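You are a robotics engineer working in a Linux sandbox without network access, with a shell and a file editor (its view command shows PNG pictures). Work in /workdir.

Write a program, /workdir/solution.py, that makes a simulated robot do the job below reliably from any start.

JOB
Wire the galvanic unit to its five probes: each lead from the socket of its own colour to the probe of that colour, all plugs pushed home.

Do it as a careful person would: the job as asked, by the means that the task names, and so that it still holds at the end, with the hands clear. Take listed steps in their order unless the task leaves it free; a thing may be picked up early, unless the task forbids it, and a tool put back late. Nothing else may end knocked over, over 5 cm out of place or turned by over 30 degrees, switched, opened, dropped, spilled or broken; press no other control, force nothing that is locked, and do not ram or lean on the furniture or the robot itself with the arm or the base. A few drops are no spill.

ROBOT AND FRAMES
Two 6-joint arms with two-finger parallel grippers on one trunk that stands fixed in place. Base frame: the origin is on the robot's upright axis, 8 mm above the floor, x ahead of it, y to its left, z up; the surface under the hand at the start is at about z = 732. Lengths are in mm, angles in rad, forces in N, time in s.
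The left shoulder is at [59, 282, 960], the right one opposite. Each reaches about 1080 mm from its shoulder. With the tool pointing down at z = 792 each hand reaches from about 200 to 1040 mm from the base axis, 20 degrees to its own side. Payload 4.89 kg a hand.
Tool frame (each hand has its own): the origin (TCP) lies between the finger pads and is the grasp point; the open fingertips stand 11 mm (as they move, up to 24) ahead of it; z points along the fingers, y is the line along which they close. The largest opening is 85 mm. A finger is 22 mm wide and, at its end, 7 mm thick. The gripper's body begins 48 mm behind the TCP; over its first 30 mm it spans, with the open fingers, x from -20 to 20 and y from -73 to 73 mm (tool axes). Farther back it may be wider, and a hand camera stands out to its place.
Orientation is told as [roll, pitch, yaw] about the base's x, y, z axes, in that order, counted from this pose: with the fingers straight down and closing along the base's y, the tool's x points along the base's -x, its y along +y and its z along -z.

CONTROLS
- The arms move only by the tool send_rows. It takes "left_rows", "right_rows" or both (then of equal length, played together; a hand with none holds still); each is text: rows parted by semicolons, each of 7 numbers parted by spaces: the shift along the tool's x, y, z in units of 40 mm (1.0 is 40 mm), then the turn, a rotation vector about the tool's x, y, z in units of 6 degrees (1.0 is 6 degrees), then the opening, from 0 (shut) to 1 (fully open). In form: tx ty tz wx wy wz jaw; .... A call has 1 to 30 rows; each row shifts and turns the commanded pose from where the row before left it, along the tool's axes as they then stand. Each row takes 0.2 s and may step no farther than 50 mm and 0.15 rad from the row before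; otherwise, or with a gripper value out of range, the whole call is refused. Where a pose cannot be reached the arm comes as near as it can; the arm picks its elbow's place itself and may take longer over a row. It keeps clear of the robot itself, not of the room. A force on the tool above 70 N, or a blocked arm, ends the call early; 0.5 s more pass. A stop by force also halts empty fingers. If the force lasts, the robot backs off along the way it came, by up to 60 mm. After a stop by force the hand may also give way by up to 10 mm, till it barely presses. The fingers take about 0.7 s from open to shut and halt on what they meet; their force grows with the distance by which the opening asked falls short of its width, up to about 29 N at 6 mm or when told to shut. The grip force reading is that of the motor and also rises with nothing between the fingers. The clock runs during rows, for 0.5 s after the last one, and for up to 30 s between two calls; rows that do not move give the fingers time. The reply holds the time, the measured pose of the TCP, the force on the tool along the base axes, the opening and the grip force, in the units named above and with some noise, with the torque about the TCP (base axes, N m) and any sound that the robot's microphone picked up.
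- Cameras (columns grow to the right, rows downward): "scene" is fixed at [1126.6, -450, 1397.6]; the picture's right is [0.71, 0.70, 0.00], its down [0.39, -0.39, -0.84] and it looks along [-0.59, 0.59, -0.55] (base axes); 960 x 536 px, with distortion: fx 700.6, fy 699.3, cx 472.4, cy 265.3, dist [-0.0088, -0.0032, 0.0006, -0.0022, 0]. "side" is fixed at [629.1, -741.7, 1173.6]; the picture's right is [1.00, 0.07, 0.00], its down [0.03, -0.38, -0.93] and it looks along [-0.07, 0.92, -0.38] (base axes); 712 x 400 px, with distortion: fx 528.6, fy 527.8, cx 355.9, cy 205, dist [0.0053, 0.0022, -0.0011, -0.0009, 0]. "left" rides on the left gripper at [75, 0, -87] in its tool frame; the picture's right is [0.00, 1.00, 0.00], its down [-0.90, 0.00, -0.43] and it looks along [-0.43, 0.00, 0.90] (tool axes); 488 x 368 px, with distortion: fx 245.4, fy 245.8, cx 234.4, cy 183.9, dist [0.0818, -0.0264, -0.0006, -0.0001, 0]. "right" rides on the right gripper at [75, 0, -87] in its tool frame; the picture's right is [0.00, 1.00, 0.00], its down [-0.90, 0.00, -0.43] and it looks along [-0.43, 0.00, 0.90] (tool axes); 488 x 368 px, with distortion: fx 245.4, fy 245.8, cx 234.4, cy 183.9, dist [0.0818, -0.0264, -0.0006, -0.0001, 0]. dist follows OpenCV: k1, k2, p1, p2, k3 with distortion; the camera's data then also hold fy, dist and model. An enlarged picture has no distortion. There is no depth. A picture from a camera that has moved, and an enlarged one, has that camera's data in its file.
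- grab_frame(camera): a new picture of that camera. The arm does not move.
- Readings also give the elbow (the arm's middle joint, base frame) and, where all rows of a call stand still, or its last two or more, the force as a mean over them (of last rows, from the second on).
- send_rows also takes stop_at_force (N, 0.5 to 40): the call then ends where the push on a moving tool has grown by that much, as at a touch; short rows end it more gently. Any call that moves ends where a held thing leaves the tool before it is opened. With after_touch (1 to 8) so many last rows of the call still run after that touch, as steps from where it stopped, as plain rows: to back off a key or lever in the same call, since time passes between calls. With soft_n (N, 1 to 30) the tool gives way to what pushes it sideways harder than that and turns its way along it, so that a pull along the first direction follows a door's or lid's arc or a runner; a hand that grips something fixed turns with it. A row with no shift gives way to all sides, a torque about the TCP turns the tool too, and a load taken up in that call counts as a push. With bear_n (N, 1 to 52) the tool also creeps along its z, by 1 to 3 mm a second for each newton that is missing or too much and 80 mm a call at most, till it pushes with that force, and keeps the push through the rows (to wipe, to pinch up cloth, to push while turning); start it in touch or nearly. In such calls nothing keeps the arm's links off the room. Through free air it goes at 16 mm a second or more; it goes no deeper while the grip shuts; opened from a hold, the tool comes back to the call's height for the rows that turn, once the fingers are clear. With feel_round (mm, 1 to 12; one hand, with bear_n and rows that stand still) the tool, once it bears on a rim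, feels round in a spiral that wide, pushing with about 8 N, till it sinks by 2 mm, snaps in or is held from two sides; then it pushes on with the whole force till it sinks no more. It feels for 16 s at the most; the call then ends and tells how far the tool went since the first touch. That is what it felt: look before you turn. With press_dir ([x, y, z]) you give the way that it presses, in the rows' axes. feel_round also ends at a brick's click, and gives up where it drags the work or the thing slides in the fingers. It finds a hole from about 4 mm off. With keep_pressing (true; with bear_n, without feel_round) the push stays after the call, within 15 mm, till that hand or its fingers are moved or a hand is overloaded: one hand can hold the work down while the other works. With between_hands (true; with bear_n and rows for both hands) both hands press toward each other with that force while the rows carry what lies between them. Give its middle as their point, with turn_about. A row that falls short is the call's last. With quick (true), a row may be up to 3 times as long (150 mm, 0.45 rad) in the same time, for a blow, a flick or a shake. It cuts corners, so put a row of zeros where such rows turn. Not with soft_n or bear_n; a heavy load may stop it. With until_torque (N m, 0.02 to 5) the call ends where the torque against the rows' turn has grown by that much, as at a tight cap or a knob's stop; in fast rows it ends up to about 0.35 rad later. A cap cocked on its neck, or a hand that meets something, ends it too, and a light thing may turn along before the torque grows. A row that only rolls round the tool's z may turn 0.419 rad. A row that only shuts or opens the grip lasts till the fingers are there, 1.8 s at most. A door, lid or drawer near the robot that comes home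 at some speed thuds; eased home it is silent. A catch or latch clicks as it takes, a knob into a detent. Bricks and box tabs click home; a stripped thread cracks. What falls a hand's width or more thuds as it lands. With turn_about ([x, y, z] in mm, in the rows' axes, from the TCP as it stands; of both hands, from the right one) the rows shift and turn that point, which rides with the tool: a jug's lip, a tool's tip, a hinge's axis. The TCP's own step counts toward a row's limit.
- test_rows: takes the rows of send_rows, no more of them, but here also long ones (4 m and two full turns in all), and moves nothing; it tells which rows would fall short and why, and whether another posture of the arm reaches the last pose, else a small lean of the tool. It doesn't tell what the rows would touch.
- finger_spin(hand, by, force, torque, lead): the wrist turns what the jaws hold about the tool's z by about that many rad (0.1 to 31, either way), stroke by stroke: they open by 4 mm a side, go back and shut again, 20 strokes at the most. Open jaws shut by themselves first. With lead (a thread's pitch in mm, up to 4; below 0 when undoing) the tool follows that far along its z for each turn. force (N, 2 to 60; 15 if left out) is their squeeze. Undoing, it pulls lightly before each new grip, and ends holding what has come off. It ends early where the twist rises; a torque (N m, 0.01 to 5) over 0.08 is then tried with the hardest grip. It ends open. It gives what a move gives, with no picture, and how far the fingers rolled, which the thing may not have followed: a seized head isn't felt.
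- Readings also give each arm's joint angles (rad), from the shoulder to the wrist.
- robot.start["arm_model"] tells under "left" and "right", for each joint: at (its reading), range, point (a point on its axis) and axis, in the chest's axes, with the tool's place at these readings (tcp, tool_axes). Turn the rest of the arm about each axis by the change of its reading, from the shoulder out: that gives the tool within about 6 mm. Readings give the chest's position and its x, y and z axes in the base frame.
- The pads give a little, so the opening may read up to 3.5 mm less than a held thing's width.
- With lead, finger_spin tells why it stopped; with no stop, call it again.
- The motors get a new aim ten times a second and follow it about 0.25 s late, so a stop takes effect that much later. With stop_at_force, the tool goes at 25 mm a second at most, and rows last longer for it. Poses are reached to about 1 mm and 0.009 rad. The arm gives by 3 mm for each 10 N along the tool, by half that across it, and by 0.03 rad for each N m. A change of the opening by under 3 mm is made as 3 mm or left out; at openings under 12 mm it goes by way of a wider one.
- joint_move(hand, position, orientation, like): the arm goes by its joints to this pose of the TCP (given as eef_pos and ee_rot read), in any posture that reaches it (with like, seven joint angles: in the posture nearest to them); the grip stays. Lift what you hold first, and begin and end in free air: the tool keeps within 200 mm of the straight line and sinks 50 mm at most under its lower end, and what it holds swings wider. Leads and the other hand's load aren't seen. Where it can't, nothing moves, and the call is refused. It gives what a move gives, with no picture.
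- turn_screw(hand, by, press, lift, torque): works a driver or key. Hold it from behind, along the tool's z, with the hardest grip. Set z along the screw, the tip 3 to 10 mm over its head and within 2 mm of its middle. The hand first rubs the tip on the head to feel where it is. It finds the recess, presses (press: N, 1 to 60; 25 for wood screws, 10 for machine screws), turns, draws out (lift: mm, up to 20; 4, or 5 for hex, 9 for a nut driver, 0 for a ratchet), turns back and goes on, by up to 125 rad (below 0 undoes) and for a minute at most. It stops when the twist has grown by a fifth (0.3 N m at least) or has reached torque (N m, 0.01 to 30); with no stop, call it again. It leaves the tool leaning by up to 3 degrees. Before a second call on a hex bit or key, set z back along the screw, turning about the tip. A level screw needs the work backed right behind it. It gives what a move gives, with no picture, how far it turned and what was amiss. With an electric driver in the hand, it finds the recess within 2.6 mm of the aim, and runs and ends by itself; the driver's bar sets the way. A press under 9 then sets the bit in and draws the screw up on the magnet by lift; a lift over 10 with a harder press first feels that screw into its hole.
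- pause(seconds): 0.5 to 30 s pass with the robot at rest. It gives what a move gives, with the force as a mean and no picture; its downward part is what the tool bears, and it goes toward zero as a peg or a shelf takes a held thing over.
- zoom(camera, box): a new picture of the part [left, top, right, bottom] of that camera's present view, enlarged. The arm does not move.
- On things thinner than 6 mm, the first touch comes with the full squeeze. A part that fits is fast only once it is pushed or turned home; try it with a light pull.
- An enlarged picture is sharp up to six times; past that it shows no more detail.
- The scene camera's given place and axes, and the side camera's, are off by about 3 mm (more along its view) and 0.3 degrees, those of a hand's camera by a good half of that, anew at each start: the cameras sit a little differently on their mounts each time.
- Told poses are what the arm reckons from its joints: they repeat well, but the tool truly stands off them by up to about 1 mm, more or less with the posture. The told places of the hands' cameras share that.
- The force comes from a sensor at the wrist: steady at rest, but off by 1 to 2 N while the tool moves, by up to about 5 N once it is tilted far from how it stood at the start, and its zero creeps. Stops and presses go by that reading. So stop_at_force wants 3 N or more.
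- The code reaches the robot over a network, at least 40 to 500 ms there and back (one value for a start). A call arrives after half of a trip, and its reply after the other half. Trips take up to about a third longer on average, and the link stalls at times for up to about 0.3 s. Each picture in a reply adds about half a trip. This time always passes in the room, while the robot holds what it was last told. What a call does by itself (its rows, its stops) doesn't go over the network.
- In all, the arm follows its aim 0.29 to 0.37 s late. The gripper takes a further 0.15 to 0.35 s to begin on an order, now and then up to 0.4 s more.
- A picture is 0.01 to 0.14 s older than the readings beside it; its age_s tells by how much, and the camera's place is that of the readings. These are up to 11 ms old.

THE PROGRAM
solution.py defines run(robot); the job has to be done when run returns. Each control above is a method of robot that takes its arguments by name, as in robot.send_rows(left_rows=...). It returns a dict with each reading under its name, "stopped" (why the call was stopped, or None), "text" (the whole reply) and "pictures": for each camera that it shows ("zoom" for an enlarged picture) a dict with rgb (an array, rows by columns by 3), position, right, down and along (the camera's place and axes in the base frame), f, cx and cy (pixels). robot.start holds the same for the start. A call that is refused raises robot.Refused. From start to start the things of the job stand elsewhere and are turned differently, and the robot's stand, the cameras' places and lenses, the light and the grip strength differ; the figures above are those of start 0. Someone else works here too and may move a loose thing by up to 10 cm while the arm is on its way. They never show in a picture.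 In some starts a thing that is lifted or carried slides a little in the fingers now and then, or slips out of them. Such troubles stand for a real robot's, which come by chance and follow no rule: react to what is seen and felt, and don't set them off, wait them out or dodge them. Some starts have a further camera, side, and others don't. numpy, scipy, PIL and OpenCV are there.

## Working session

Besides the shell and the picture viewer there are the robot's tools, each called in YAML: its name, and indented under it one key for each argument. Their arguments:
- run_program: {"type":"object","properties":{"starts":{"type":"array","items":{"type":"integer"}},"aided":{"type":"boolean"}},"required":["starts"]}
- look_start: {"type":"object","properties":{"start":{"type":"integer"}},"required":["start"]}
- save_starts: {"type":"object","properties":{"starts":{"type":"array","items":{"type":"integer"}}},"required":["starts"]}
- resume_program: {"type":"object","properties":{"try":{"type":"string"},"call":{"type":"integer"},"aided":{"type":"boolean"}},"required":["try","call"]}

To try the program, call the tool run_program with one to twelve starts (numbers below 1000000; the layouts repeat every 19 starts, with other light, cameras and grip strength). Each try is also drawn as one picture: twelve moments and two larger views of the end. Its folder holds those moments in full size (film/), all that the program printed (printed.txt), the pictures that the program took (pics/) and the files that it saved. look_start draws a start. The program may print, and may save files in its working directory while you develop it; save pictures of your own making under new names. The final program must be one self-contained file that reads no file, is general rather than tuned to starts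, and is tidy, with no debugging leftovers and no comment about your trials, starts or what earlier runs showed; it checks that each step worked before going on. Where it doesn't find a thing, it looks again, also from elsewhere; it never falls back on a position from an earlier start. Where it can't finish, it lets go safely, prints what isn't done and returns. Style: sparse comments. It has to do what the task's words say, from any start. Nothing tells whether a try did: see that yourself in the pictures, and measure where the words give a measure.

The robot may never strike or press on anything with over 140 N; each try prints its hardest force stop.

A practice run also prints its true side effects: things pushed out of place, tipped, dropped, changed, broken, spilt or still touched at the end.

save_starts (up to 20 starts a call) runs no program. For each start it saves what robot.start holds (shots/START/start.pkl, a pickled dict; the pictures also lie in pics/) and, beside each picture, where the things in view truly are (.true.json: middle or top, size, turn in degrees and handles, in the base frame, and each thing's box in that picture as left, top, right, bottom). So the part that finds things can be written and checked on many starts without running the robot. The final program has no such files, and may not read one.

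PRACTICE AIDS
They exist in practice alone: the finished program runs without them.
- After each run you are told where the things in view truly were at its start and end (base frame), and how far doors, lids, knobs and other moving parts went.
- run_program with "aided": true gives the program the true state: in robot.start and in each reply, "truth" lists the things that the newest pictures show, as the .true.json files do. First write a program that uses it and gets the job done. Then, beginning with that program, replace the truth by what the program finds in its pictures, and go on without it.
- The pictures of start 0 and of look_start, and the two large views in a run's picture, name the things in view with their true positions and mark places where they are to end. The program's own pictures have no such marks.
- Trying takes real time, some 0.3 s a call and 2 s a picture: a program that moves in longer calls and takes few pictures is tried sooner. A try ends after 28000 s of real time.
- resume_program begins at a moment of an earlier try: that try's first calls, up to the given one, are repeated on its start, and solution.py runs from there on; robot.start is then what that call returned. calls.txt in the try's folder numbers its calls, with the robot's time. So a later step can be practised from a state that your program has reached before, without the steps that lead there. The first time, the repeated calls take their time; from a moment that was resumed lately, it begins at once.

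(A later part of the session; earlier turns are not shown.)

```bash
cd /workdir; cat dev/p2_motion.py; cat dev/dbg.py; cat dev/summ.py; cat dev/ed.py
```

```text
# ------------------------------------------------------------------ motion

WRIST, UPPER_ARM, FOREARM = 242.1, 425.0, 392.0
FINGER_SPHERES, HAND_SPHERES = 12, 34
BALL = np.array([unit(p) for p in grid(*[(-1, 0, 1)] * 3) if p.any()])


class Setback(Exception):
    """A step didn't work out."""


def hand_spheres(opening):
    """Spheres (x, y, z, radius) in the tool frame that cover fingers, knuckles, camera and wrist."""
    half = opening / 2
    links = ((half + 9, -24), (0.8 * half + 23, -39), (0.6 * half + 36, -53), (0.35 * half + 49, -66))
    return np.array([(x, s * (half + 5), z, 7.5) for x in (-4, 4) for s in (-1, 1) for z in (16, 6, -5)]
                    + [(x, s * y, z, 12) for x in (-6, 6) for s in (-1, 1) for y, z in links]
                    + [(0, 0, -68, 22), (80, 0, -98, 23), (52, 0, -115, 16), (-38, 0, -100, 24)]
                    + [(0, 0, z, 41) for z in (-112, -145, -180, -215)] + [(0, 0, -258, 47)], float)


def hand_hulls(opening):
    """Convex parts of the gripper that its own camera sees, in the tool frame."""
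    half = opening / 2
    tip = FINGER + 0.5 - (half - 5) ** 2 / 107
    finger = grid((-12, 11.5), (half - 1.5, half + 14), (tip - 45, tip))
    link = np.vstack([grid((-19, 21), (half - 2, half + 25), [tip - 42]), grid((-19, 21), (8, 76), [-66])])
    return [finger, link, finger * (1, -1, 1), link * (1, -1, 1), grid((-38, 22), (-45, 45), (-75, -50))]


def gap(a, b):
    return (cdist(a[:, :3], b[:, :3]) - a[:, 3:] - b[:, 3]).min()


def box_distance(points, boxes):
    return np.linalg.norm(points - np.clip(points, boxes[:, :1], boxes[:, 1:]), axis=-1).min(0)


def eased(count):
    """Shares of a way for this many rows, slower at both ends."""
    k = np.arange(1, count + 1)
    speed = np.minimum(np.minimum(k, k[::-1]), 2.5)
    return np.cumsum(speed) / speed.sum()


class Arm:
    """One arm's geometry, and the pose and opening that it was last told."""

    def __init__(self, side, reading):
        self.side, self.sign = side, 1 if side == "left" else -1
        self.base = np.asarray(reading["chest position"], float) + (60, 420 * self.sign, 0)
        self.note(reading)
        self.aim, self.opening = self.pose, self.width
        self.touches = []

    def note(self, reading):
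        key = self.side + "_"
        axes = Rotation.from_euler("xyz", reading[key + "ee_rot"]).as_matrix() @ np.diag([-1.0, 1, -1])
        self.pose = np.asarray(reading[key + "eef_pos"], float), axes
        self.width = reading[key + "opening"]
        self.force = np.asarray(reading.get(key + "mean force", reading[key + "ft_force"]), float)

    def plane(self, position, z):
        """Outward direction of the arm's plane, and the axis that leads into the wrist."""
        wrist = position - WRIST * z - self.base
        out = heading(bearing(wrist) + self.sign * np.arcsin(134 / max(norm(wrist[:2]), 134)))
        return out, unit(cross(z, cross(UP, out)))

    def twist(self, pose):
        """Angle of the last joint."""
        link = self.plane(pose[0], pose[1][:, 2])[1]
        return np.arctan2(link @ pose[1][:, 1], -link @ pose[1][:, 0])

    def posed(self, position, z, twist):
        x = turn(z, twist) @ -self.plane(position, z)[1]
        return position, np.column_stack([x, cross(z, x), z])

    def posture(self, pose):
        """The plane's direction, the elbow and forearm's end in it, and the room left to the limits."""
        z = pose[1][:, 2]
        out, link = self.plane(pose[0], z)
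        wrist = pose[0] - WRIST * z - self.base
        r, h = (wrist - 100 * link) @ out, wrist[2] - 100 * link[2]
        bend = np.arccos(np.clip((r * r + h * h - UPPER_ARM ** 2 - FOREARM ** 2) / (2 * UPPER_ARM * FOREARM), -1, 1))
        lean = np.arctan2(r, h) - np.arctan2(FOREARM * np.sin(bend), UPPER_ARM + FOREARM * np.cos(bend))
        nod = np.arctan2(link[2], link @ out) + lean + bend
        angles = (lean + 0.7, 2.75 - bend, nod + 0.2, 4.0 - nod, 3.04 - abs(self.twist(pose)),
                  np.arccos(abs(z @ cross(UP, out))) - 0.4)
        spare = min(UPPER_ARM + FOREARM - 1 - np.hypot(r, h), norm(wrist[:2]) - 270, 100 * min(angles))
        return out, UPPER_ARM * (out * np.sin(lean) + UP * np.cos(lean)), r * out + h * UP, spare

    def reach(self, pose):
        return self.posture(pose)[3]

    def spheres(self, pose, opening):
        out, elbow, end, _ = self.posture(pose)
        inner = -self.sign * cross(UP, out)
        wrist = pose[0] - WRIST * pose[1][:, 2] - self.base
        corner = end + 134 * inner
        limbs = ((1.2 * wrist - 0.2 * corner, 1.25 * corner - 0.25 * wrist, 47, 5),
                 (corner, end - 25 * inner, 47, 5), (end, elbow, 48, 10),
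                 (elbow, elbow + 150 * inner, 68, 3), (elbow + 138 * inner, 138 * inner, 65, 7))
        hand = hand_spheres(opening)
        hand[:, :3] = hand[:, :3] @ pose[1].T + pose[0]
        return np.vstack([hand] + [np.linspace([*(self.base + a), radius], [*(self.base + b), radius], count)
                                   for a, b, radius, count in limbs])

    def blend(self, a, b, share):
        """A pose between two others, by the way that keeps the last joint within its range."""
        z = unit(a[1][:, 2] * (1 - share) + b[1][:, 2] * share)
        return self.posed(a[0] + (b[0] - a[0]) * share, z, self.twist(a) * (1 - share) + self.twist(b) * share)

    def between(self, a, b, stride):
        count = 1 + int(max(norm(b[0] - a[0]) / stride, norm(turn_between(a[1], b[1])) / 0.145))
        while True:
            path = [self.blend(a, b, share) for share in eased(count)]
            if all(norm(q[0] - p[0]) <= stride and norm(turn_between(p[1], q[1])) <= 0.145
                   for p, q in zip([a] + path, path)) or count > 90:
                return path
            count += 1 + count // 12


def row_text(start, path, opening):
    rows = ([*(a[1].T @ (b[0] - a[0]) / 40), *(turn_between(a[1], b[1]) / np.radians(6)), min(opening / 85, 1)]
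            for a, b in zip([start] + path, path))
    return "; ".join(" ".join(f"{value:.5f}" for value in row) for row in rows)


class Bench:
    """The two arms and what they have to keep clear of."""

    def __init__(self, robot):
        self.robot = robot
        self.arms = [Arm(side, robot.start) for side in SIDES]
        self.fixtures = make_fixtures()
        self.level, self.snapped = 750.0, False
        chest = robot.start["chest position"][2]
        self.stand = np.array([((-100, -556, 0), (170, 556, chest - 160)), ((-35, -35, 0), (35, 35, 2000))], float)

    def other(self, arm):
        return self.arms[arm is self.arms[0]]

    def known(self):
        return [f for f in self.fixtures if f.place is not None]

    def room(self, spheres, first=0):
        """Least distance of an arm's spheres from the stand, the fixtures and (fingers apart) the tray."""
        centres, radii = spheres[:, :3], spheres[:, 3] + 15 * (np.arange(len(spheres)) >= HAND_SPHERES)
        distances = [box_distance(local(f.place, centres), f.boxes()) for f in self.known()]
        distances.append(box_distance(centres, self.stand) - 15)
        return min((np.min(distances, axis=0) - radii)[first:].min(),
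                   (centres[:, 2] - radii)[FINGER_SPHERES:].min() - self.level)

    def fits(self, arm, poses, opening, room, reach=6.0, first=0):
        return (all(arm.reach(p) >= reach for p in poses)
                and all(self.room(arm.spheres(p, opening), first) >= room for p in poses))

    def send(self, arm, path, opening=None, **options):
        """Plays poses as rows and returns the last reply."""
        if opening is not None:
            arm.opening = opening
        for first in range(0, len(path), 30):
            part = path[first:first + 30]
            reply = self.robot.send_rows(**{arm.side + "_rows": row_text(arm.aim, part, arm.opening)}, **options)
            for each in self.arms:
                each.note(reply)
            self.snapped |= "heard: snap" in reply["text"]
            D.sent(self, arm, part, reply, options)  # dbg
            if reply["stopped"] or "out of reach" in reply["text"] or "bear_n" in options:
                arm.aim = arm.pose
                break
            arm.aim = part[-1]
        return reply

    def slide(self, arm, by, stride=20.0, rest=0, **options):
        """Moves the tool along a straight line."""
        start, count = arm.aim, int(norm(by) / stride) + 1
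        path = [shifted(start, by * min(k / count, 1)) for k in range(1, count + rest + 1)]
        reply = self.send(arm, path, **options)
        if reply["stopped"] and norm(by) > 0:
            arm.aim = shifted(start, by * ((arm.pose[0] - start[0]) @ by) / (by @ by))
        return reply

    def grip(self, arm, opening):
        self.send(arm, [arm.aim], opening)

    def settle(self, arm):
        """In free air: brings the pose last told back in line with the reading."""
        error, twist = arm.pose[0] - arm.aim[0], turn_between(arm.aim[1], arm.pose[1])
        gain = 1.0 if norm(error) > 3 or norm(twist) > 0.02 else 0.4
        arm.aim = arm.aim[0] + gain * error, arm.aim[1] @ turn(twist, gain)

    def detours(self, arm, start, goal):
        yield []
        for rise in (0, 50, 110, 190):
            z = max(start[0][2], goal[0][2]) + rise
            above = [(at_height(p, z), axes) for p, axes in (start, goal)]
            yield from ([above[0]], [above[1]], above)
        for distance in (70, 160):
            back = [shifted(pose, distance * (0.3 * UP - pose[1][:, 2])) for pose in (start, goal)]
            yield from ([back[0]], [back[1]], back)
        random = np.random.default_rng(0)
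        for spread in np.linspace(40, 220, 150):
            yield [shifted(arm.blend(start, goal, share), spread * (random.normal(size=3) * 0.7 + 0.5 * UP))
                   for share in (random.uniform(0, 0.4), random.uniform(0.7, 1))]

    def route(self, arm, goal, opening, stride):
        other = self.other(arm)
        beside = other.spheres(other.pose, other.width)

        def clearance(pose, width):
            spheres = arm.spheres(pose, width)
            return min(self.room(spheres), gap(spheres, beside) - 12, pose[0][2] - self.level - 50)

        ends = [(pose[0], clearance(pose, max(opening, arm.width))) for pose in (arm.aim, goal)]

        def free(pose):
            needed = min(25, *(room + 0.1 * norm(pose[0] - end) for end, room in ends)) - 4
            return arm.reach(pose) >= min(0, arm.reach(arm.aim)) and clearance(pose, max(opening, arm.width)) >= needed

        refusals = 0
        for vias in self.detours(arm, arm.aim, goal) if arm.reach(goal) >= 0 else ():
            if not all(map(free, vias)):
                continue
            stops = [arm.aim, *vias, goal]
            path = [pose for a, b in zip(stops, stops[1:]) for pose in arm.between(a, b, stride)]
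            if all(map(free, path)):
                sparse = path[::-1][::len(path) // 30 + 1][::-1]
                verdict = self.robot.test_rows(**{arm.side + "_rows": row_text(arm.aim, sparse, opening)})
                if "fall short" not in verdict["text"]:
                    return path
                D.log("refused route", verdict["text"][:260])  # dbg
                refusals += 1
                if refusals == 4:
                    break
        return None

    def travel(self, arm, goal, opening=None, stride=45.0):
        """Takes the hand to a pose through free air; tells whether there was a way."""
        self.settle(arm)
        opening = arm.opening if opening is None else opening
        path = self.route(arm, goal, opening, stride)
        if path is None:
            D.log("no route", arm.side, goal[0], arm.reach(goal))  # dbg
            return False
        reply = self.send(arm, path + [goal], opening)
        if reply["stopped"] or norm(arm.pose[0] - goal[0]) > 6:
            raise Setback(f"the {arm.side} hand was stopped on its way")
        return True

    def go(self, arm, goal, opening=None, stride=45.0):
        if not self.travel(arm, goal, opening, stride):
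            raise Setback(f"the {arm.side} hand found no way")

    def rest_poses(self, arm):
        for angle, radius in itertools.product((0, 15, 30, 45, -15, 60, -30), (400, 330)):
            position = at_height(arm.base + radius * heading(np.radians(arm.sign * (angle - 15))), self.level + 330)
            yield arm.posed(position, -UP, np.clip(arm.twist(arm.aim), -2.0, 2.0))

    def make_way(self, arm, poses):
        """Moves the other arm off if it stands near the way to these poses."""
        other = self.other(arm)
        swept = np.vstack([arm.spheres(p, 60) for p in poses + [arm.blend(arm.aim, poses[0], 0.6)]])
        if gap(swept, other.spheres(other.pose, other.width)) > 70:
            return
        rests = sorted(self.rest_poses(other), key=lambda p: -min(gap(swept, other.spheres(p, other.width)), 90))
        if not any(self.travel(other, pose) for pose in rests[:4]):
            self.go(arm, next(self.rest_poses(arm)))
            self.go(other, rests[0])

    def picture(self, arm, focus, reach=None):
        """A hand's picture with the arms masked out; with a reach, enlarged to that much round the focus."""
        if reach is None:
            data = self.robot.grab_frame(camera=arm.side)["pictures"][arm.side]
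        else:
            first = Arm(arm.side, self.robot.start).pose
            same = first[0] + first[1] @ arm.pose[1].T @ (focus - arm.pose[0])
            whole = Picture(self.robot.start["pictures"][arm.side], same)
            size = np.array(whole.clear.shape[::-1])
            half = size / size[1] * np.clip(reach * whole.scale(same), size[1] / 12, size[1] / 2)
            middle = np.clip(whole.project(same), half, size - half)
            box = [int(round(v)) for v in (*(middle - half), *(middle + half))]
            data = self.robot.zoom(camera=arm.side, box=box)["pictures"]["zoom"]
        picture, other = Picture(data, focus), self.other(arm)
        for hull in hand_hulls(arm.width):
            picture.shade(picture.clear, hull @ arm.pose[1].T + arm.pose[0])
        for *centre, radius in other.spheres(other.pose, other.width):
            if (centre - picture.eye) @ picture.axes[2] > radius + 10:
                picture.shade(picture.clear, centre + BALL * (radius + 3))
        return picture

    def hide_fixtures(self, picture):
        for fixture in self.known():
            for low, high in fixture.boxes():
                corners = placed(fixture.place, grid(*(np.linspace(a - 2, b + 2, 6) for a, b in zip(low, high))))
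                ahead = (corners - picture.eye) @ picture.axes[2] > 10
                if ahead.any():
                    picture.shade(picture.clear, corners[ahead])

    def views(self, arm, target, ahead, distance):
        """Poses that show a point from above, the handiest first."""
        options = itertools.product(range(-180, 180, 15), (15, 30, 45), (1.0, 0.8))
        for yaw, tilt, share in sorted(options, key=lambda o: abs(o[0]) + 3 * o[1] - 100 * o[2]):
            axes = tool_axes(turn(UP, np.radians(yaw)) @ ahead, tilt)
            pose = target - axes @ (LENS + share * distance * unit((-0.3, 0, 0.95))), axes
            if self.fits(arm, [pose], 85, room=35):
                yield pose

    def look(self, arms, target, ahead, distance=290.0):
        """A picture of a point from above, by the first of the arms that can take it."""
        for arm in arms:
            for pose in itertools.islice(self.views(arm, target, ahead, distance), 3):
                self.make_way(arm, [pose])
                if self.travel(arm, pose, 85):
                    return self.picture(arm, target)
        return None


class D:
    LIMIT = 99
    ROUNDS = 2
    n, clock, z, truth, troubles = 0, 0.0, None, {}, 0

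    @staticmethod
    def start(robot):
        np.set_printoptions(precision=1, suppress=True, linewidth=200, floatmode="fixed")
        D.note(robot.start)

    @staticmethod
    def note(reply):
        D.clock = reply.get("clock", D.clock)

    @staticmethod
    def log(*a):
        with open("log.txt", "a") as f:
            print("%6.1f" % D.clock, *[("%.2f" % x if isinstance(x, (float, np.floating)) else x) for x in a], file=f)

    @staticmethod
    def enough(job):
        return sum(len(f.filled) for f in job.fixtures) >= D.LIMIT or D.troubles > 9

    @staticmethod
    def trouble(job, t):
        D.troubles += 1
        D.log("TROUBLE", t)
        p = job.robot.grab_frame(camera="scene")["pictures"]["scene"]
        D.n += 1
        cv2.imwrite("d%03d_trouble.jpg" % D.n, np.asarray(p["rgb"], np.uint8)[..., ::-1])

    @staticmethod
    def zero(arm, home, inward):
        D.z = arm and (arm.force.copy(), home, np.array([cross(inward, UP), inward, UP]))

    @staticmethod
    def sent(bench, arm, part, reply, options):
        D.note(reply)
        extra = [l for l in reply["text"].split("\n") if not l.startswith(("left_", "right_", "clock", "chest", "right joints", "left joints"))]
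        extra = [l[:230] for l in extra if "changed by as much as was asked" not in l and not l.startswith(("hardest", "stops so"))]
        if D.z:
            f0, home, M = D.z
            D.log("  . cmd %.1f" % ((part[-1][0] - home[0]) @ M[1] + PIN), "at", M @ (arm.pose[0] - home[0]) + (0, PIN, 0), "F", M @ (arm.force - f0), "w", arm.width, "P", M @ bench.other(arm).force, "STOP" if reply["stopped"] else "", *extra)
        else:
            D.log("  - " + arm.side[0], len(part), part[-1][0], "err", arm.pose[0] - part[-1][0], "F", arm.force, "w", arm.width, "STOP" if reply["stopped"] else "")
            if extra:
                D.log("TEXT", arm.side, *extra)

    @staticmethod
    def save(name, picture, outlines, mask=None):
        im = (picture.rgb[..., ::-1] * 255).astype(np.uint8).copy()
        im = cv2.resize(im, None, fx=2, fy=2)
        for m, col in ((picture.clear, (255, 255, 0)), (mask, (0, 128, 255))):
            if m is not None:
                cs, _ = cv2.findContours(cv2.resize(m, None, fx=2, fy=2, interpolation=0), cv2.RETR_LIST, cv2.CHAIN_APPROX_NONE)
                cv2.drawContours(im, cs, -1, col, 1)
        for pts in outlines:
            hull = cv2.convexHull(np.clip((picture.project(pts) * 2 + 0.5) * 16, -1e6, 1e6).astype(np.int32))
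            cv2.polylines(im, [hull], True, (255, 0, 255), 1, cv2.LINE_AA, 4)
        D.n += 1
        cv2.imwrite("d%03d_%s.jpg" % (D.n, name), im)
        return "d%03d" % D.n

    @staticmethod
    def fixture(f, picture, place, support, hits):
        shapes, hits = [(c, f.mark + ((k - 2) * PITCH, 0, 0)) for k, c in enumerate(f.order)], float(sum(hits))
        if support > 0.5:
            n = D.save(f.name, picture, [placed(place, s) for _, s in shapes])
            D.log(n, "fix", f.name, place[:3], np.degrees(place[3]), "sup", support, hits, "moved", None if f.place is None else local(f.place, place[:3]), "eye", local(place, picture.eye))
            D.keep(n + f.name, picture, place=f.place, order=f.order, filled=f.filled, fit=place)

    @staticmethod
    def plugs(name, picture, plugs, colour, level):
        if picture:
            n = D.save(name, picture, [placed(p.place, s) for p in plugs for s in (BARREL_SHAPE, cylinder(0, (0, 14), 2))], picture.mask(colour))
            D.log(n, name, *[x for p in plugs for x in (p.place[:3], np.degrees(p.place[3]), "s", float(p.score))])
            D.keep(n + name, picture, colour=colour, level=level, plugs=[tuple(p) for p in plugs])

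    @staticmethod
    def keep(name, picture, **info):
        import pickle
        d = dict(picture.__dict__, rgb=(picture.rgb * 255 + 0.5).astype(np.uint8), hsv=None)
        pickle.dump((d, info), open(name + ".pkl", "wb"))

    @staticmethod
    def held(picture, place, support, off, hold, guess, lens):
        n = D.save("held", picture, [placed(place, s) for s in (BARREL_SHAPE, cylinder(0, (0, 14), 2))])
        D.log("NOTE", n, "t%d" % hold.tilt, "s%.2f" % support, off, "e%.1f" % lens)
        D.keep(n + "held", picture, hold=tuple(hold)[1:], pose=hold.arm.pose, guess=guess, lens=lens)

    @staticmethod
    def seated(picture, place, support, cover, off, colour, seat):
        n = D.save("seated", picture, [placed(place, BARREL_SHAPE)])
        D.log(n, "SEAT", colour, "s%.2f" % support, "c%.2f" % cover, off)
        D.keep(n + "seated", picture, colour=colour, seat=seat)
import sys,re,glob
for d in sys.argv[1:]:
    print('##',d); row=''
    pushes=[]
    def flush():
        global row,pushes
        if pushes:
            k=[i for i,p in enumerate(pushes) if p[2]]; p=pushes[k[0]] if k else max(pushes,key=lambda p:p[0][1])
            row+=' |d%.1f F%.0f (%.0f,%.0f) %s'%(p[0][1],max(-q[1][1] for q in pushes),p[1][0],p[1][2],'ok' if k else 'no')
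        pushes=[]
    for l in open(d+'/log.txt'):
        V=[[float(x) for x in v.split()] for v in re.findall(r'\[([-\d. ]+)\]',l)]
        if '=====' in l:
            flush()
            if row: print(row)
            w=l.split(); row='%4.0f %s %s %s'%(float(w[0]),w[2][:3],w[3][0],w[4][0].upper())
        elif 'SEAT' in l: flush(); row+=('  SEAT' if ' red ' in l else '')+' %.1f%s'%(V[0][0],'' if float(l.split()[4][1:])>0.6 and float(l.split()[5][1:])>0.8 else '(%s %s)'%(l.split()[4],l.split()[5]))
        elif ' fix ' in l: fz=V[1][2] if len(V)>2 else 0
        elif ' hold ' in l: row+=' t%s off%s'%(l.split()[4],held[1])
        elif 'line up' in l: row+=' r%s slid%s s%.2f fz%.1f'%(l.split()[6],V[0],held[0],fz)
        elif '  . ' in l: pushes.append((V[0],V[1],'heard: snap' in l))
        elif 'MISS' in l: row+=' MISS'
        elif 'crowding' in l and float(l.split()[2])>0: row+=' crowd'+l.split()[2]
        elif 'TROUBLE' in l: flush(); row+=' !!'+l.split('TROUBLE')[1].strip()[4:40]
        elif 'leant' in l and 'LEANT' not in row: row+=' LEANT'
        elif 'NOTE' in l: flush(); row+=' '+re.sub(r'^d\d+ ','',l.split('NOTE')[1].strip()).replace('roll ','r')
    flush(); print(row)
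def ed(name,*pairs):
    f=f'/workdir/dev/{name}.py'; s=open(f).read()
    for a,b in zip(pairs[::2],pairs[1::2]):
        assert s.count(a)==1,(s.count(a),a)
        s=s.replace(a,b)
    open(f,'w').write(s)
def between(name,start,end,new):
    f=f'/workdir/dev/{name}.py'; s=open(f).read()
    a=s.index(start); b=s.index(end,a+1) if end else len(s)
    open(f,'w').write(s[:a]+new+s[b:])
```

```bash
cd /workdir; sed -n 280,420p dev/p3_task.py
```

```text
    # Picking up and laying down

    def lift(self, arm, rise=60.0):
        self.slide(arm, over(arm.aim, rise)[0] - arm.aim[0])

    def hover(self, arm, pose, opening=None):
        self.make_way(arm, [over(pose), pose])
        self.go(arm, over(pose), opening, stride=30 if self.carrier else 45)

    def touch_down(self, arm, pose):
        """Lowers the fingertips till they just meet something, and returns the level felt."""
        doubt = 5.0 if arm.touches else 12.0
        self.settle(arm)
        self.send(arm, arm.between(arm.aim, over(pose, 14 + doubt), 25))
        path = arm.between(arm.aim, shifted(pose, doubt * UP), 5)
        path += [shifted(pose, z * UP) for z in np.arange(doubt - 1, -doubt - 12, -1.0)]
        if not self.send(arm, path, stop_at_force=4)["stopped"]:
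            raise Setback("the fingers did not meet the tray")
        arm.aim = at_height(pose[0], arm.pose[0][2]), pose[1]
        level = arm.pose[0][2] + fingertips(pose[1], OPEN)[:, 2].min()
        D.log("touch", arm.side, level, "level", self.level)  # dbg
        self.slide(arm, 0.7 * UP)
        return level

    def sight(self, arm, plug, plan):
        """Hovers over a plug till a close look confirms its place; returns it with its grasp."""
        grasp = plan(plug, 7.0)
        for _ in range(3):
            if grasp is None:
                break
            self.hover(arm, grasp.pose, OPEN)
            picture = self.picture(arm, plug.place[:3], reach=75)
            self.hide_fixtures(picture)
            plugs = find_plugs(picture, plug.colour, self.level)
            if not plugs:
                place, support = fit_outlines(picture, plug.place, [(plug.colour, BARREL_SHAPE)])
                plugs = [plug._replace(place=place)] if support > 0.5 else []
                D.log("NOTE edges%.2f" % support)  # dbg
            D.plugs("hover", picture, plugs, plug.colour, self.level)  # dbg
            if not plugs:
                break
            plug = min(plugs, key=lambda p: norm(p.place[:3] - picture.focus))
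            grasp = plan(plug, 2.0)
            if (grasp and norm(over(grasp.pose)[0] - arm.aim[0]) < 14
                    and norm(turn_between(grasp.pose[1], arm.aim[1])) < 0.22):
                return plug, grasp
        raise Setback(f"the {plug.colour} plug is not where it was seen")

    def carry(self, arm):
        self.carrier, self.origin = arm, arm.aim
        self.lift(arm, 70)
        self.check_grip()

    def check_grip(self):
        if self.carrier and self.carrier.width < 1.2:
            self.carrier = None
            raise Setback("the lead slipped out of the fingers")

    def pick(self, arm, plug, fixture):
        plug, grasp = self.sight(arm, plug, lambda p, reach: self.direct_grasp(arm, p, fixture, reach))
        level = self.touch_down(arm, grasp.pose)
        if abs(level - self.level) > (2.5 if any(a.touches for a in self.arms) else 11):
            self.awkward.add(plug.colour)
            raise Setback(f"the {plug.colour} plug does not lie free on the tray")
        self.grip(arm, 0)
        if abs(arm.width - 2 * PLUG_RADIUS) > 1.3:
            if arm.width > 2 * PLUG_RADIUS:
                self.awkward.add(plug.colour)
            raise Setback(f"the {plug.colour} plug was not gripped cleanly")
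        arm.touches.append(level)
        self.set_level(np.median(self.arms[0].touches + self.arms[1].touches))
        position, axes = arm.pose
        front, across = at_height(plug.place, level + PLUG_RADIUS + 0.4) - position, heading(plug.place[3] + np.pi / 2)
        front -= across * (front @ axes[:, 1]) / (across @ axes[:, 1])
        self.carry(arm)
        return Hold(arm, plug.colour, front @ axes, grasp.tilt)

    def lay_down(self, arm, pose):
        self.hover(arm, pose)
        self.send(arm, arm.between(arm.aim, over(pose, 22), 20))
        self.send(arm, arm.between(arm.aim, shifted(pose, 1.5 * UP), 3), stop_at_force=5)
        self.carrier = None
        self.grip(arm, OPEN)
        self.lift(arm)

    def fetch(self, worker, plug, fixture):
        """Lays a plug that is far off or hemmed in at a handier place; tells whether it could."""
        back = min((14, 22, 6, -2, 29), key=lambda b: self.clutter(plug, b, OPEN / 2 + 7) // 30)
        grasps = {arm: self.rough_grasp(arm, plug, back) for arm in (worker, self.other(worker))}
        if not any(grasps.values()):
            return False
        arm = min((a for a in grasps if grasps[a]), key=lambda a: grasps[a].pose[1][2, 2])
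        self.overview([arm], placed(fixture.place, (-30 * self.outer(fixture), -160, 0)), fixture.inward)
        plug, grasp = self.sight(arm, plug, lambda p, reach: self.rough_grasp(arm, p, back, reach))
        goal = self.staging_pose(arm, worker, plug, grasp, fixture)
        D.log("NOTE fetch", arm.side, "back", back, "tilt", grasp.tilt, "by", (goal[0] - grasp.pose[0]) @ turn(UP, fixture.place[3]), np.degrees(norm(turn_between(grasp.pose[1], goal[1]))))  # dbg
        level = self.touch_down(arm, grasp.pose)
        self.grip(arm, 0)
        if arm.width > 2 * PLUG_RADIUS + 1.3 and level < self.level + 2:
            self.grip(arm, OPEN)
            self.slide(arm, 4.2 * UP)
            self.grip(arm, 0)
        if not 2 < arm.width < 2 * PLUG_RADIUS + 1.3:
            self.grip(arm, OPEN)
            self.lift(arm)
            return False
        self.carry(arm)
        self.lay_down(arm, goal)
        self.laid[plug.colour] = at_height(goal[0], self.level)
        return True

    def drag(self, worker, colour, plug, fixture):
        """Takes a lead by its cord and draws its loose end onto open tray."""
        middle = placed(fixture.place, (-30 * self.outer(fixture), -160, 0))
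        target = middle if plug is None else (middle + placed(plug.place, (-70, 0, 0))) / 2
        self.overview([worker, self.other(worker)], target, fixture.inward)
        end = placed(fixture.place, (250 * self.outer(fixture), -120, 0)) if plug is None else plug.place[:3]
        taken = self.obstacles(colour)
        for arm, pose in itertools.islice(self.cord_grasps(colour, end), 20):
            goals = [(at_height(spot, pose[0][2]), pose[1]) for spot in self.staging_spots(fixture, 0)]
            goals = [g for g in goals if norm(g[0] - pose[0]) > 45 and self.can_grasp(arm, g[0], 7)
                     and all(norm(g[0] - a) < max(norm(pose[0] - a), CORD - 60 - 1.5 * norm(pose[0] - end))
                             for a in self.anchors(colour))]
            if goals:
                goal = max(goals, key=lambda g: min(taken.query(at_height(g[0], self.level), k=[4])[0][0], 45)
                           + 0.3 * min(norm(g[0] - end) - norm(pose[0] - end), 70) - 0.1 * norm(g[0] - middle))
                D.log("NOTE drag", arm.side, local(fixture.place, pose[0]), local(fixture.place, goal[0]))  # dbg
                self.hover(arm, pose, OPEN)
                self.touch_down(arm, pose)
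                self.grip(arm, 0)
                self.carry(arm)
                self.lay_down(arm, goal)
                self.laid[colour] = at_height(goal[0], self.level)
                return
        raise Setback(f"the {colour} lead cannot be taken anywhere")

    # Plugging in

    def hold_down(self, hold, fixture, way):
        """Has the other hand bear down on the fixture; tells whether it got there."""
        arm = self.other(hold.arm)
```

```bash
cd /workdir; cat dev/p1_vision.py
```

```text
"""Wires the galvanic unit to its five probes, colour by colour.

One hand plugs while the other holds the unit or the probe holder down.
Lengths are in mm, forces in N; a pose is (position, rotation matrix).
"""
import itertools
from collections import namedtuple

import cv2
import numpy as np
from scipy.ndimage import gaussian_filter1d, map_coordinates
from scipy.optimize import least_squares, minimize
from scipy.spatial import cKDTree
from scipy.spatial.distance import cdist
from scipy.spatial.transform import Rotation

UP = np.array([0.0, 0.0, 1.0])
SIDES = ("left", "right")
COLOURS = ("red", "yellow", "green", "blue", "black")
# Hue, its tolerance, least saturation, and the RGB mix that brings the colour out.
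TINTS = {
    "red": (356, 18, 0.42, (1.0, -0.8, -0.2)),
    "yellow": (57, 14, 0.52, (0.3, 0.7, -1.0)),
    "green": (123, 32, 0.28, (-0.7, 1.0, -0.3)),
    "blue": (222, 18, 0.33, (-0.7, -0.3, 1.0)),
}

PITCH, SOCKET_HEIGHT = 46.0, 40.0
PIN, BARREL, RELIEF, PLUG_RADIUS, CORD = 14.0, 27.7, 10.0, 5.9, 440.0
FINGER, LENS = 24.1, np.array([75.0, 0.0, -87.0])


# ---------------------------------------------------------------- geometry

def norm(v):
    return float(np.sqrt(np.dot(v, v)))


def unit(v):
    return np.asarray(v, float) / norm(v)


def cross(a, b):
    return np.array([a[1] * b[2] - a[2] * b[1], a[2] * b[0] - a[0] * b[2], a[0] * b[1] - a[1] * b[0]])


def heading(angle):
    return np.array([np.cos(angle), np.sin(angle), 0.0])


def bearing(v):
    return np.arctan2(v[1], v[0])


def turn(axis, angle):
    return cv2.Rodrigues(np.asarray(axis, float) * angle)[0]


def turn_between(a, b):
    return Rotation.from_matrix(a.T @ b).as_rotvec()


def at_height(p, z):
    return np.array([p[0], p[1], z], float)


def grid(xs, ys, zs):
    return np.array(list(itertools.product(xs, ys, zs)), float)


def placed(place, points):
    """Points of a thing that stands at place = (x, y, z, yaw), in the base frame."""
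    return np.asarray(points, float) @ turn(UP, place[3]).T + place[:3]


def local(place, points):
    return (np.asarray(points, float) - place[:3]) @ turn(UP, place[3])


def cylinder(axis, ends, radius, centre=(0, 0, 0)):
    """Rim points of a level cylinder along x (axis 0) or y (axis 1)."""
    a = np.linspace(0, 2 * np.pi, 32, endpoint=False)
    rims = np.vstack([np.c_[np.full(32, e), radius * np.cos(a), radius * np.sin(a)] for e in ends])
    return (rims if axis == 0 else rims[:, [1, 0, 2]]) + centre


def tool_axes(ahead, tilt=0.0, roll=0.0):
    """Fingers down and camera toward `ahead`; tilt (degrees) points them ahead, roll turns about it."""
    c, s = np.cos(np.radians(tilt)), np.sin(np.radians(tilt))
    x, z = ahead * c + UP * s, ahead * s - UP * c
    return turn(ahead, np.radians(roll)) @ np.column_stack([x, cross(z, x), z])


def shifted(pose, by):
    return pose[0] + by, pose[1]


def fingertips(axes, opening):
    """Corners of the fingertips, from the TCP, along the base axes."""
    return grid((-10, 10), (-opening / 2 - 6, opening / 2 + 6), (FINGER,)) @ axes.T


# ------------------------------------------------------------------ vision

class Picture:
    """A camera's picture of the surroundings of a point."""

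    def __init__(self, data, focus):
        self.rgb = np.asarray(data["rgb"], np.float32) / 255
        self.eye = np.asarray(data["position"], float)
        self.axes = np.array([data["right"], data["down"], data["along"]], float)
        self.f = np.array([data["f"], data.get("fy", data["f"])], float)
        self.centre = np.array([data["cx"], data["cy"]], float) - 0.5
        self.dist = np.zeros(5) if data.get("dist") is None else np.asarray(data["dist"], float)
        self.clear = np.ones(self.rgb.shape[:2], np.uint8)
        self.hsv = cv2.cvtColor(cv2.GaussianBlur(self.rgb, (0, 0), 0.7), cv2.COLOR_RGB2HSV)
        self.focus = focus

    def project(self, points):
        q = (np.asarray(points, float) - self.eye) @ self.axes.T
        depth = np.maximum(q[..., 2], 1.0)
        x, y = q[..., 0] / depth, q[..., 1] / depth
        k1, k2, p1, p2 = self.dist[:4]
        r = np.minimum(x * x + y * y, 2.0)
        gain = 1 + k1 * r + k2 * r * r + 2 * (p1 * y + p2 * x) * (r < 2)
        return np.stack([x * gain + p2 * r, y * gain + p1 * r], -1) * self.f + self.centre

    def on_level(self, pixels, z):
        """Where the rays of these pixels meet the level z."""
        if len(pixels) == 0:
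            return np.zeros((0, 3))
        q = (np.asarray(pixels, float) - self.centre) / self.f
        q = cv2.undistortPoints(q[:, None], np.eye(3), self.dist)[:, 0]
        rays = np.c_[q, np.ones(len(q))] @ self.axes
        return self.eye + rays * ((z - self.eye[2]) / np.minimum(rays[:, 2], -1e-3))[:, None]

    def scale(self, points):
        return self.f[0] / np.maximum((points - self.eye) @ self.axes[2], 20.0)

    def sample(self, layer, points):
        return read(layer, self.project(points))

    def shade(self, mask, points, grow=0):
        """Clears the outline of these points in the mask."""
        hull = cv2.convexHull(np.clip(self.project(points), -9000, 9000).astype(np.int32))
        cv2.fillConvexPoly(mask, hull, 0)
        if grow:
            cv2.polylines(mask, [hull], True, 0, 2 * grow)

    def brush(self, width):
        size = int(np.clip(width * self.scale(self.focus), 2, 121)) | 1
        return np.ones((size, size), np.uint8)

    def mask(self, colour, leeway=1.0):
        """Pixels of a colour, glints included; black is what is much darker than its surroundings."""
        h, s, v = cv2.split(self.hsv)
        if colour == "black":
            around = cv2.morphologyEx(v, cv2.MORPH_CLOSE, self.brush(26))
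            found = (v < 0.55 * leeway * around) & (v < 0.45) & (s * v < 0.11) & (s < 0.45)
        else:
            hue, spread, least, _ = TINTS[colour]
            off = np.abs((h - hue + 180) % 360 - 180)
            found = ((off < spread) & (s > least) | (off < spread / leeway) & (s > least / leeway)) & (s * v > 0.07)
        return cv2.morphologyEx(found.astype(np.uint8), cv2.MORPH_CLOSE, self.brush(4)) & self.clear

    def tint(self, colour):
        """How much each pixel has of a colour, whether lit or shaded."""
        light = self.rgb.mean(2)
        if colour == "black":
            return -0.4 * np.log(light + 0.08)
        return self.rgb @ np.array(TINTS[colour][3], np.float32) * 0.4 / (light + 0.08)

    def spots(self, mask, z):
        ys, xs = np.nonzero(mask)
        return self.on_level(np.c_[xs, ys], z)

    def thick_spots(self, mask, z, least, most):
        """Middles, on the level z, of the mask's parts whose half width lies between two bounds."""
        depth = cv2.distanceTransform(mask, cv2.DIST_L2, 5)
        ys, xs = np.nonzero(depth > 1.3)
        points = self.on_level(np.c_[xs, ys], z)
        radius = depth[ys, xs] / self.scale(points)
        core = np.zeros_like(mask)
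        core[ys, xs] = radius > least
        count, labels = cv2.connectedComponents(core)
        parts = (labels[ys, xs] == k for k in range(1, count))
        return [points[part].mean(0) for part in parts if radius[part].max() < most]


OUTLINE_POINTS = 100


def read(layer, pixels):
    return map_coordinates(layer, [pixels[..., 1], pixels[..., 0]], order=1, output=np.float32)


def outline(picture, place, shape):
    """Evenly spaced points of a convex shape's outline, with their outward normals in the picture."""
    pixels = picture.project(placed(place, shape))
    hull = cv2.convexHull(pixels.astype(np.float32), returnPoints=False)[:, 0]
    hull = np.r_[hull, hull[0]]
    edges = np.diff(pixels[hull], axis=0)
    lengths = np.linalg.norm(edges, axis=1) + 1e-9
    arc = np.r_[0, np.cumsum(lengths)]
    stations = (np.arange(OUTLINE_POINTS) + 0.5) / OUTLINE_POINTS * arc[-1]
    k = np.searchsorted(arc, stations) - 1
    share = ((stations - arc[k]) / lengths[k])[:, None]
    normals = edges[k][:, ::-1] * [1, -1] / lengths[k][:, None]
    normals *= np.sign(((pixels[hull[k]] - pixels.mean(0)) * normals).sum(1))[:, None]
    return shape[hull[k]] * (1 - share) + shape[hull[k + 1]] * share, normals


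def peaks(rows, steps):
    """Place and height of the top of each row of samples."""
    k = np.clip(rows.argmax(1), 1, len(steps) - 2)
    a, b, c = (rows[np.arange(len(rows)), k + j] for j in (-1, 0, 1))
    return steps[k] + (steps[1] - steps[0]) * np.clip((c - a) / (4 * b - 2 * a - 2 * c + 1e-9), -1, 1), b


def fit_outlines(picture, place, shapes, free=(0, 1, 3), spans=(5, 3, 2)):
    """Moves a place till the coloured shapes' outlines lie on their edges; also tells how many fit."""
    free, place, support = list(free), np.array(place, float), 0.0
    tints = {colour: picture.tint(colour) for colour, _ in shapes}
    for span in spans:
        edges = []
        for colour, shape in shapes:
            points, normals = outline(picture, place, shape)
            pixels = picture.project(placed(place, points))
            scale = picture.scale(placed(place, shape.mean(0)))
            steps = np.arange(-span * scale - 1.5, span * scale + 1.6, 0.5)
            lines = pixels[:, None] + normals[:, None] * steps[:, None]
            fall = -gaussian_filter1d(read(tints[colour], lines), 1.6, order=1, mode="nearest")
            offset, strength = peaks(fall, steps)
            good = (read(picture.clear, lines).min(1) > 0.99) & (strength > 0.008)
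            edges.append(np.c_[points, normals / max(scale, 1.0), pixels + normals * offset[:, None]][good])
        points, normals, targets = np.hsplit(np.vstack(edges), (3, 5))

        def misfit(values):
            trial = place.copy()
            trial[free] = values
            return ((picture.project(placed(trial, points)) - targets) * normals).sum(1)

        if len(points) < 15:
            return place, 0.0
        result = least_squares(misfit, place[free], loss="cauchy", f_scale=0.15 * span,
                               x_scale=np.array([1, 1, 1, 0.02])[free])
        place[free] = result.x
        support = (np.abs(result.fun) < 0.9).sum() / OUTLINE_POINTS
    return place, support


class Fixture:
    """A row of five sockets. Its frame lies on the tray under the middle one, with y into them."""

    def __init__(self, name, top, depth, press, mark, white, dull, rests):
        self.name, self.top, self.depth, self.press = name, top, depth, press
        self.mark, self.white, self.dull, self.rests = mark, white, dull, rests
        self.place = self.order = None
        self.filled, self.latched, self.lost = set(), set(), True

    def offset(self, colour):
        return (self.order.index(colour) - 2) * PITCH

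    def socket(self, colour, out=0.0):
        return placed(self.place, (self.offset(colour), -out, SOCKET_HEIGHT))

    @property
    def inward(self):
        return heading(self.place[3] + np.pi / 2)

    def boxes(self):
        """Lowest and highest corners of the body and of the plugs in it."""
        plugs = [((x - 7, -BARREL - RELIEF, SOCKET_HEIGHT - 7), (x + 7, 0, SOCKET_HEIGHT + 7))
                 for x in map(self.offset, self.filled)]
        return np.array([((-125, 0, 0), (125, self.depth, self.top))] + plugs, float)

    def guesses(self, picture, z):
        """Places that a pair of coloured marks suggests, as (score, place, colour order), best first."""
        middle = self.mark.mean(0)
        masks = {c: picture.mask(c) for c in COLOURS[:4]}
        spots = [(c, p) for c in masks for p in picture.thick_spots(masks[c], z + middle[2], 2.9, 17)
                 if norm(p[:2]) < 1400]
        slots = grid(np.arange(-2, 3) * PITCH, [0], [0])[:, None] + middle + grid((-6, 0, 6), (-3, 3), [0])
        light = picture.rgb.min(2)
        found = []
        for (ca, a), (cb, b) in itertools.permutations(spots, 2):
            apart = round(norm(b - a) / PITCH)
            if ca == cb or not 1 <= apart <= 4 or abs(norm(b - a) - apart * PITCH) > 5 + 2 * apart:
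                continue
            for first in range(5 - apart):
                if self.order and (self.order[first], self.order[first + apart]) != (ca, cb):
                    continue
                place = np.r_[(a + b) / 2, bearing(b - a)]
                place[:3] = placed(place, -middle - ((first + apart / 2 - 2) * PITCH, 0, 0))
                seen = picture.sample(picture.clear, placed(place, self.white)) > 0.99
                if seen.sum() < 4:
                    continue
                whites = picture.sample(light, placed(place, self.white))[seen]
                white = np.median(whites)
                layers = [*masks.values(), (picture.hsv[..., 2] < 0.55 * white) & picture.clear]
                votes = np.array([picture.sample(m, placed(place, slots)).mean(1) for m in layers])
                orders = [self.order] if self.order else list(itertools.permutations(COLOURS))
                totals = [sum(votes[COLOURS.index(c), k] for k, c in enumerate(o)) for o in orders]
                body = (whites > 0.6 * white).mean() * (white > 0.25)
                if self.dull is not None:
                    body *= (picture.sample(light, placed(place, self.dull)) < 0.7 * white).mean()
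                found.append((max(totals) * body, place, orders[int(np.argmax(totals))]))
        return sorted(found, key=lambda g: -g[0])

    def identify(self, picture, z, facing):
        """Reads the order of the colours from a picture that shows the whole row; tells whether it could."""
        best, tried = 3.0, set()
        for score, guess, order in self.guesses(picture, z):
            if score < 2.4 or order in tried or order[::-1] in tried or facing @ heading(guess[3]) < 0:
                continue
            tried.add(order)
            _, support, hits = self.fit(picture, guess, order)
            if support > best and min(hits[0], hits[-1], sorted(hits)[1]) > 0.25:
                best, self.order = support, order
        return self.order is not None

    def fit(self, picture, guess, order):
        shapes = [(c, self.mark + ((k - 2) * PITCH, 0, 0)) for k, c in enumerate(order)]
        place, support = fit_outlines(picture, guess, shapes, free=(0, 1, 2, 3))
        hits = [picture.sample(picture.mask(c), placed(place, 0.7 * s + 0.3 * s.mean(0))).mean() for c, s in shapes]
        return place, support, hits

    def track(self, picture, z, slack=0.0):
        """Follows the fixture if it has moved by more than the slack; returns the tray's level as seen, or None."""
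        guesses = [np.r_[placed(place, (0, deeper, 0)), place[3]] for score, place, _ in self.guesses(picture, z)[:1]
                   if score > 1.3 for deeper in ((0, 8, 16) if self.filled else [0])]
        fits = [self.fit(picture, guess, self.order) for guess in guesses + [self.place] if guess is not None]
        fits = [(support, place) for place, support, hits in fits
                if support > 1.1 and sum(hits) > 0.8 and abs(place[2] - z) < (40 if self.lost else 12)]
        if not fits:
            return None
        place = self.fit(picture, max(fits, key=lambda fit: fit[0])[1], self.order)[0]
        D.fixture(self, picture, *self.fit(picture, place, self.order))  # dbg
        if self.place is None or norm(place[:2] - self.place[:2]) + 100 * abs(np.sin(place[3] - self.place[3])) > slack:
            fingers = 0.9 * picture.axes[2] - 0.43 * picture.axes[1]
            self.place = np.r_[place[:3] + fingers * (z - place[2]) / fingers[2], place[3]]
        return place[2]


def make_fixtures():
    columns = np.arange(-2, 3) * PITCH
    a = np.linspace(0, 2 * np.pi, 24, endpoint=False) + np.pi / 24
    label = np.c_[7.4 * np.sign(np.cos(a)) + 4 * np.cos(a), 16.7 + 3.8 * np.sign(np.sin(a)) + 4 * np.sin(a),
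                  np.full(24, 103.0)]
    box = Fixture("unit", 103.0, 106.0, 40, label, white=grid(np.arange(-4, 5) * PITCH / 2, (35, 55, 80), [103]),
                  dull=None, rests=grid(columns, (50, 75), [103]))
    holder = Fixture("probe", 52.0, 108.0, 48, cylinder(1, (0, 15.5), 11.4, (0, 0, SOCKET_HEIGHT)),
                     white=grid(columns, (30, 42, 55), [46]), dull=grid(columns[1:] - PITCH / 2, (20, 45), [18]),
                     rests=grid(columns, [51], [51.5]))
    return box, holder


BARREL_SHAPE = cylinder(0, (-BARREL, 0), PLUG_RADIUS)
# A plug's place is the middle of the barrel's front, with x along the pin.
Plug = namedtuple("Plug", "colour place score")


def plug_scores(picture, mask, places):
    """How much the mask looks like a plug with its cord at each of these places."""
    ahead = np.c_[np.cos(places[:, 3]), np.sin(places[:, 3]), np.zeros(len(places))]
    across = np.cross(ahead, places[:, :3] - picture.eye)
    across /= np.linalg.norm(across, axis=1)[:, None]

    def share(along, aside):
        g = grid(along, aside, [0])
        points = places[:, None, :3] + g[:, :1] * ahead[:, None] + g[:, 1:2] * across[:, None]
        return picture.sample(mask, points).mean(1)

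    barrel = np.linspace(-26, -2, 7)
    tail = np.max([share((-42, -47, -52), [t]) for t in (-1.5, 0, 1.5)], axis=0)
    return (share(barrel, (-4, 0, 4)) + 0.25 * share((-31, -35), [0]) + 0.25 * tail
            - 0.8 * share(barrel, (-9, 9)) - 0.4 * share((5, 9, 13), (-4.5, 4.5))
            - 0.25 * share((17, 21, 25), [0]) - 0.4 * share((-35, -39, -43), (-5.5, 5.5)))


def find_plugs(picture, colour, z):
    found = []
    for leeway in (1.1, 0.87, 0.7, 0.55) if colour == "black" else (1.0, 1.6, 2.5):
        mask = picture.mask(colour, leeway)
        for spot in picture.thick_spots(mask, z + PLUG_RADIUS, 4.0, 11.0):
            if norm(spot - picture.focus) > 600:
                continue
            places = np.array([np.r_[spot + heading(a) * s, a]
                               for a in np.radians(np.arange(0, 360, 5)) for s in range(5, 24, 2)])
            scores = plug_scores(picture, mask, places)
            if scores.max() > 1.05:
                place, support = fit_outlines(picture, places[scores.argmax()], [(colour, BARREL_SHAPE)], spans=(3, 2))
                if support > 0.45:
                    found.append(Plug(colour, place, scores.max()))
    found.sort(key=lambda p: -p.score)
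    middles = [placed(p.place, (-BARREL / 2, 0, 0)) for p in found]
    return [p for k, p in enumerate(found) if all(norm(middles[k] - m) > 11 for m in middles[:k])]
```

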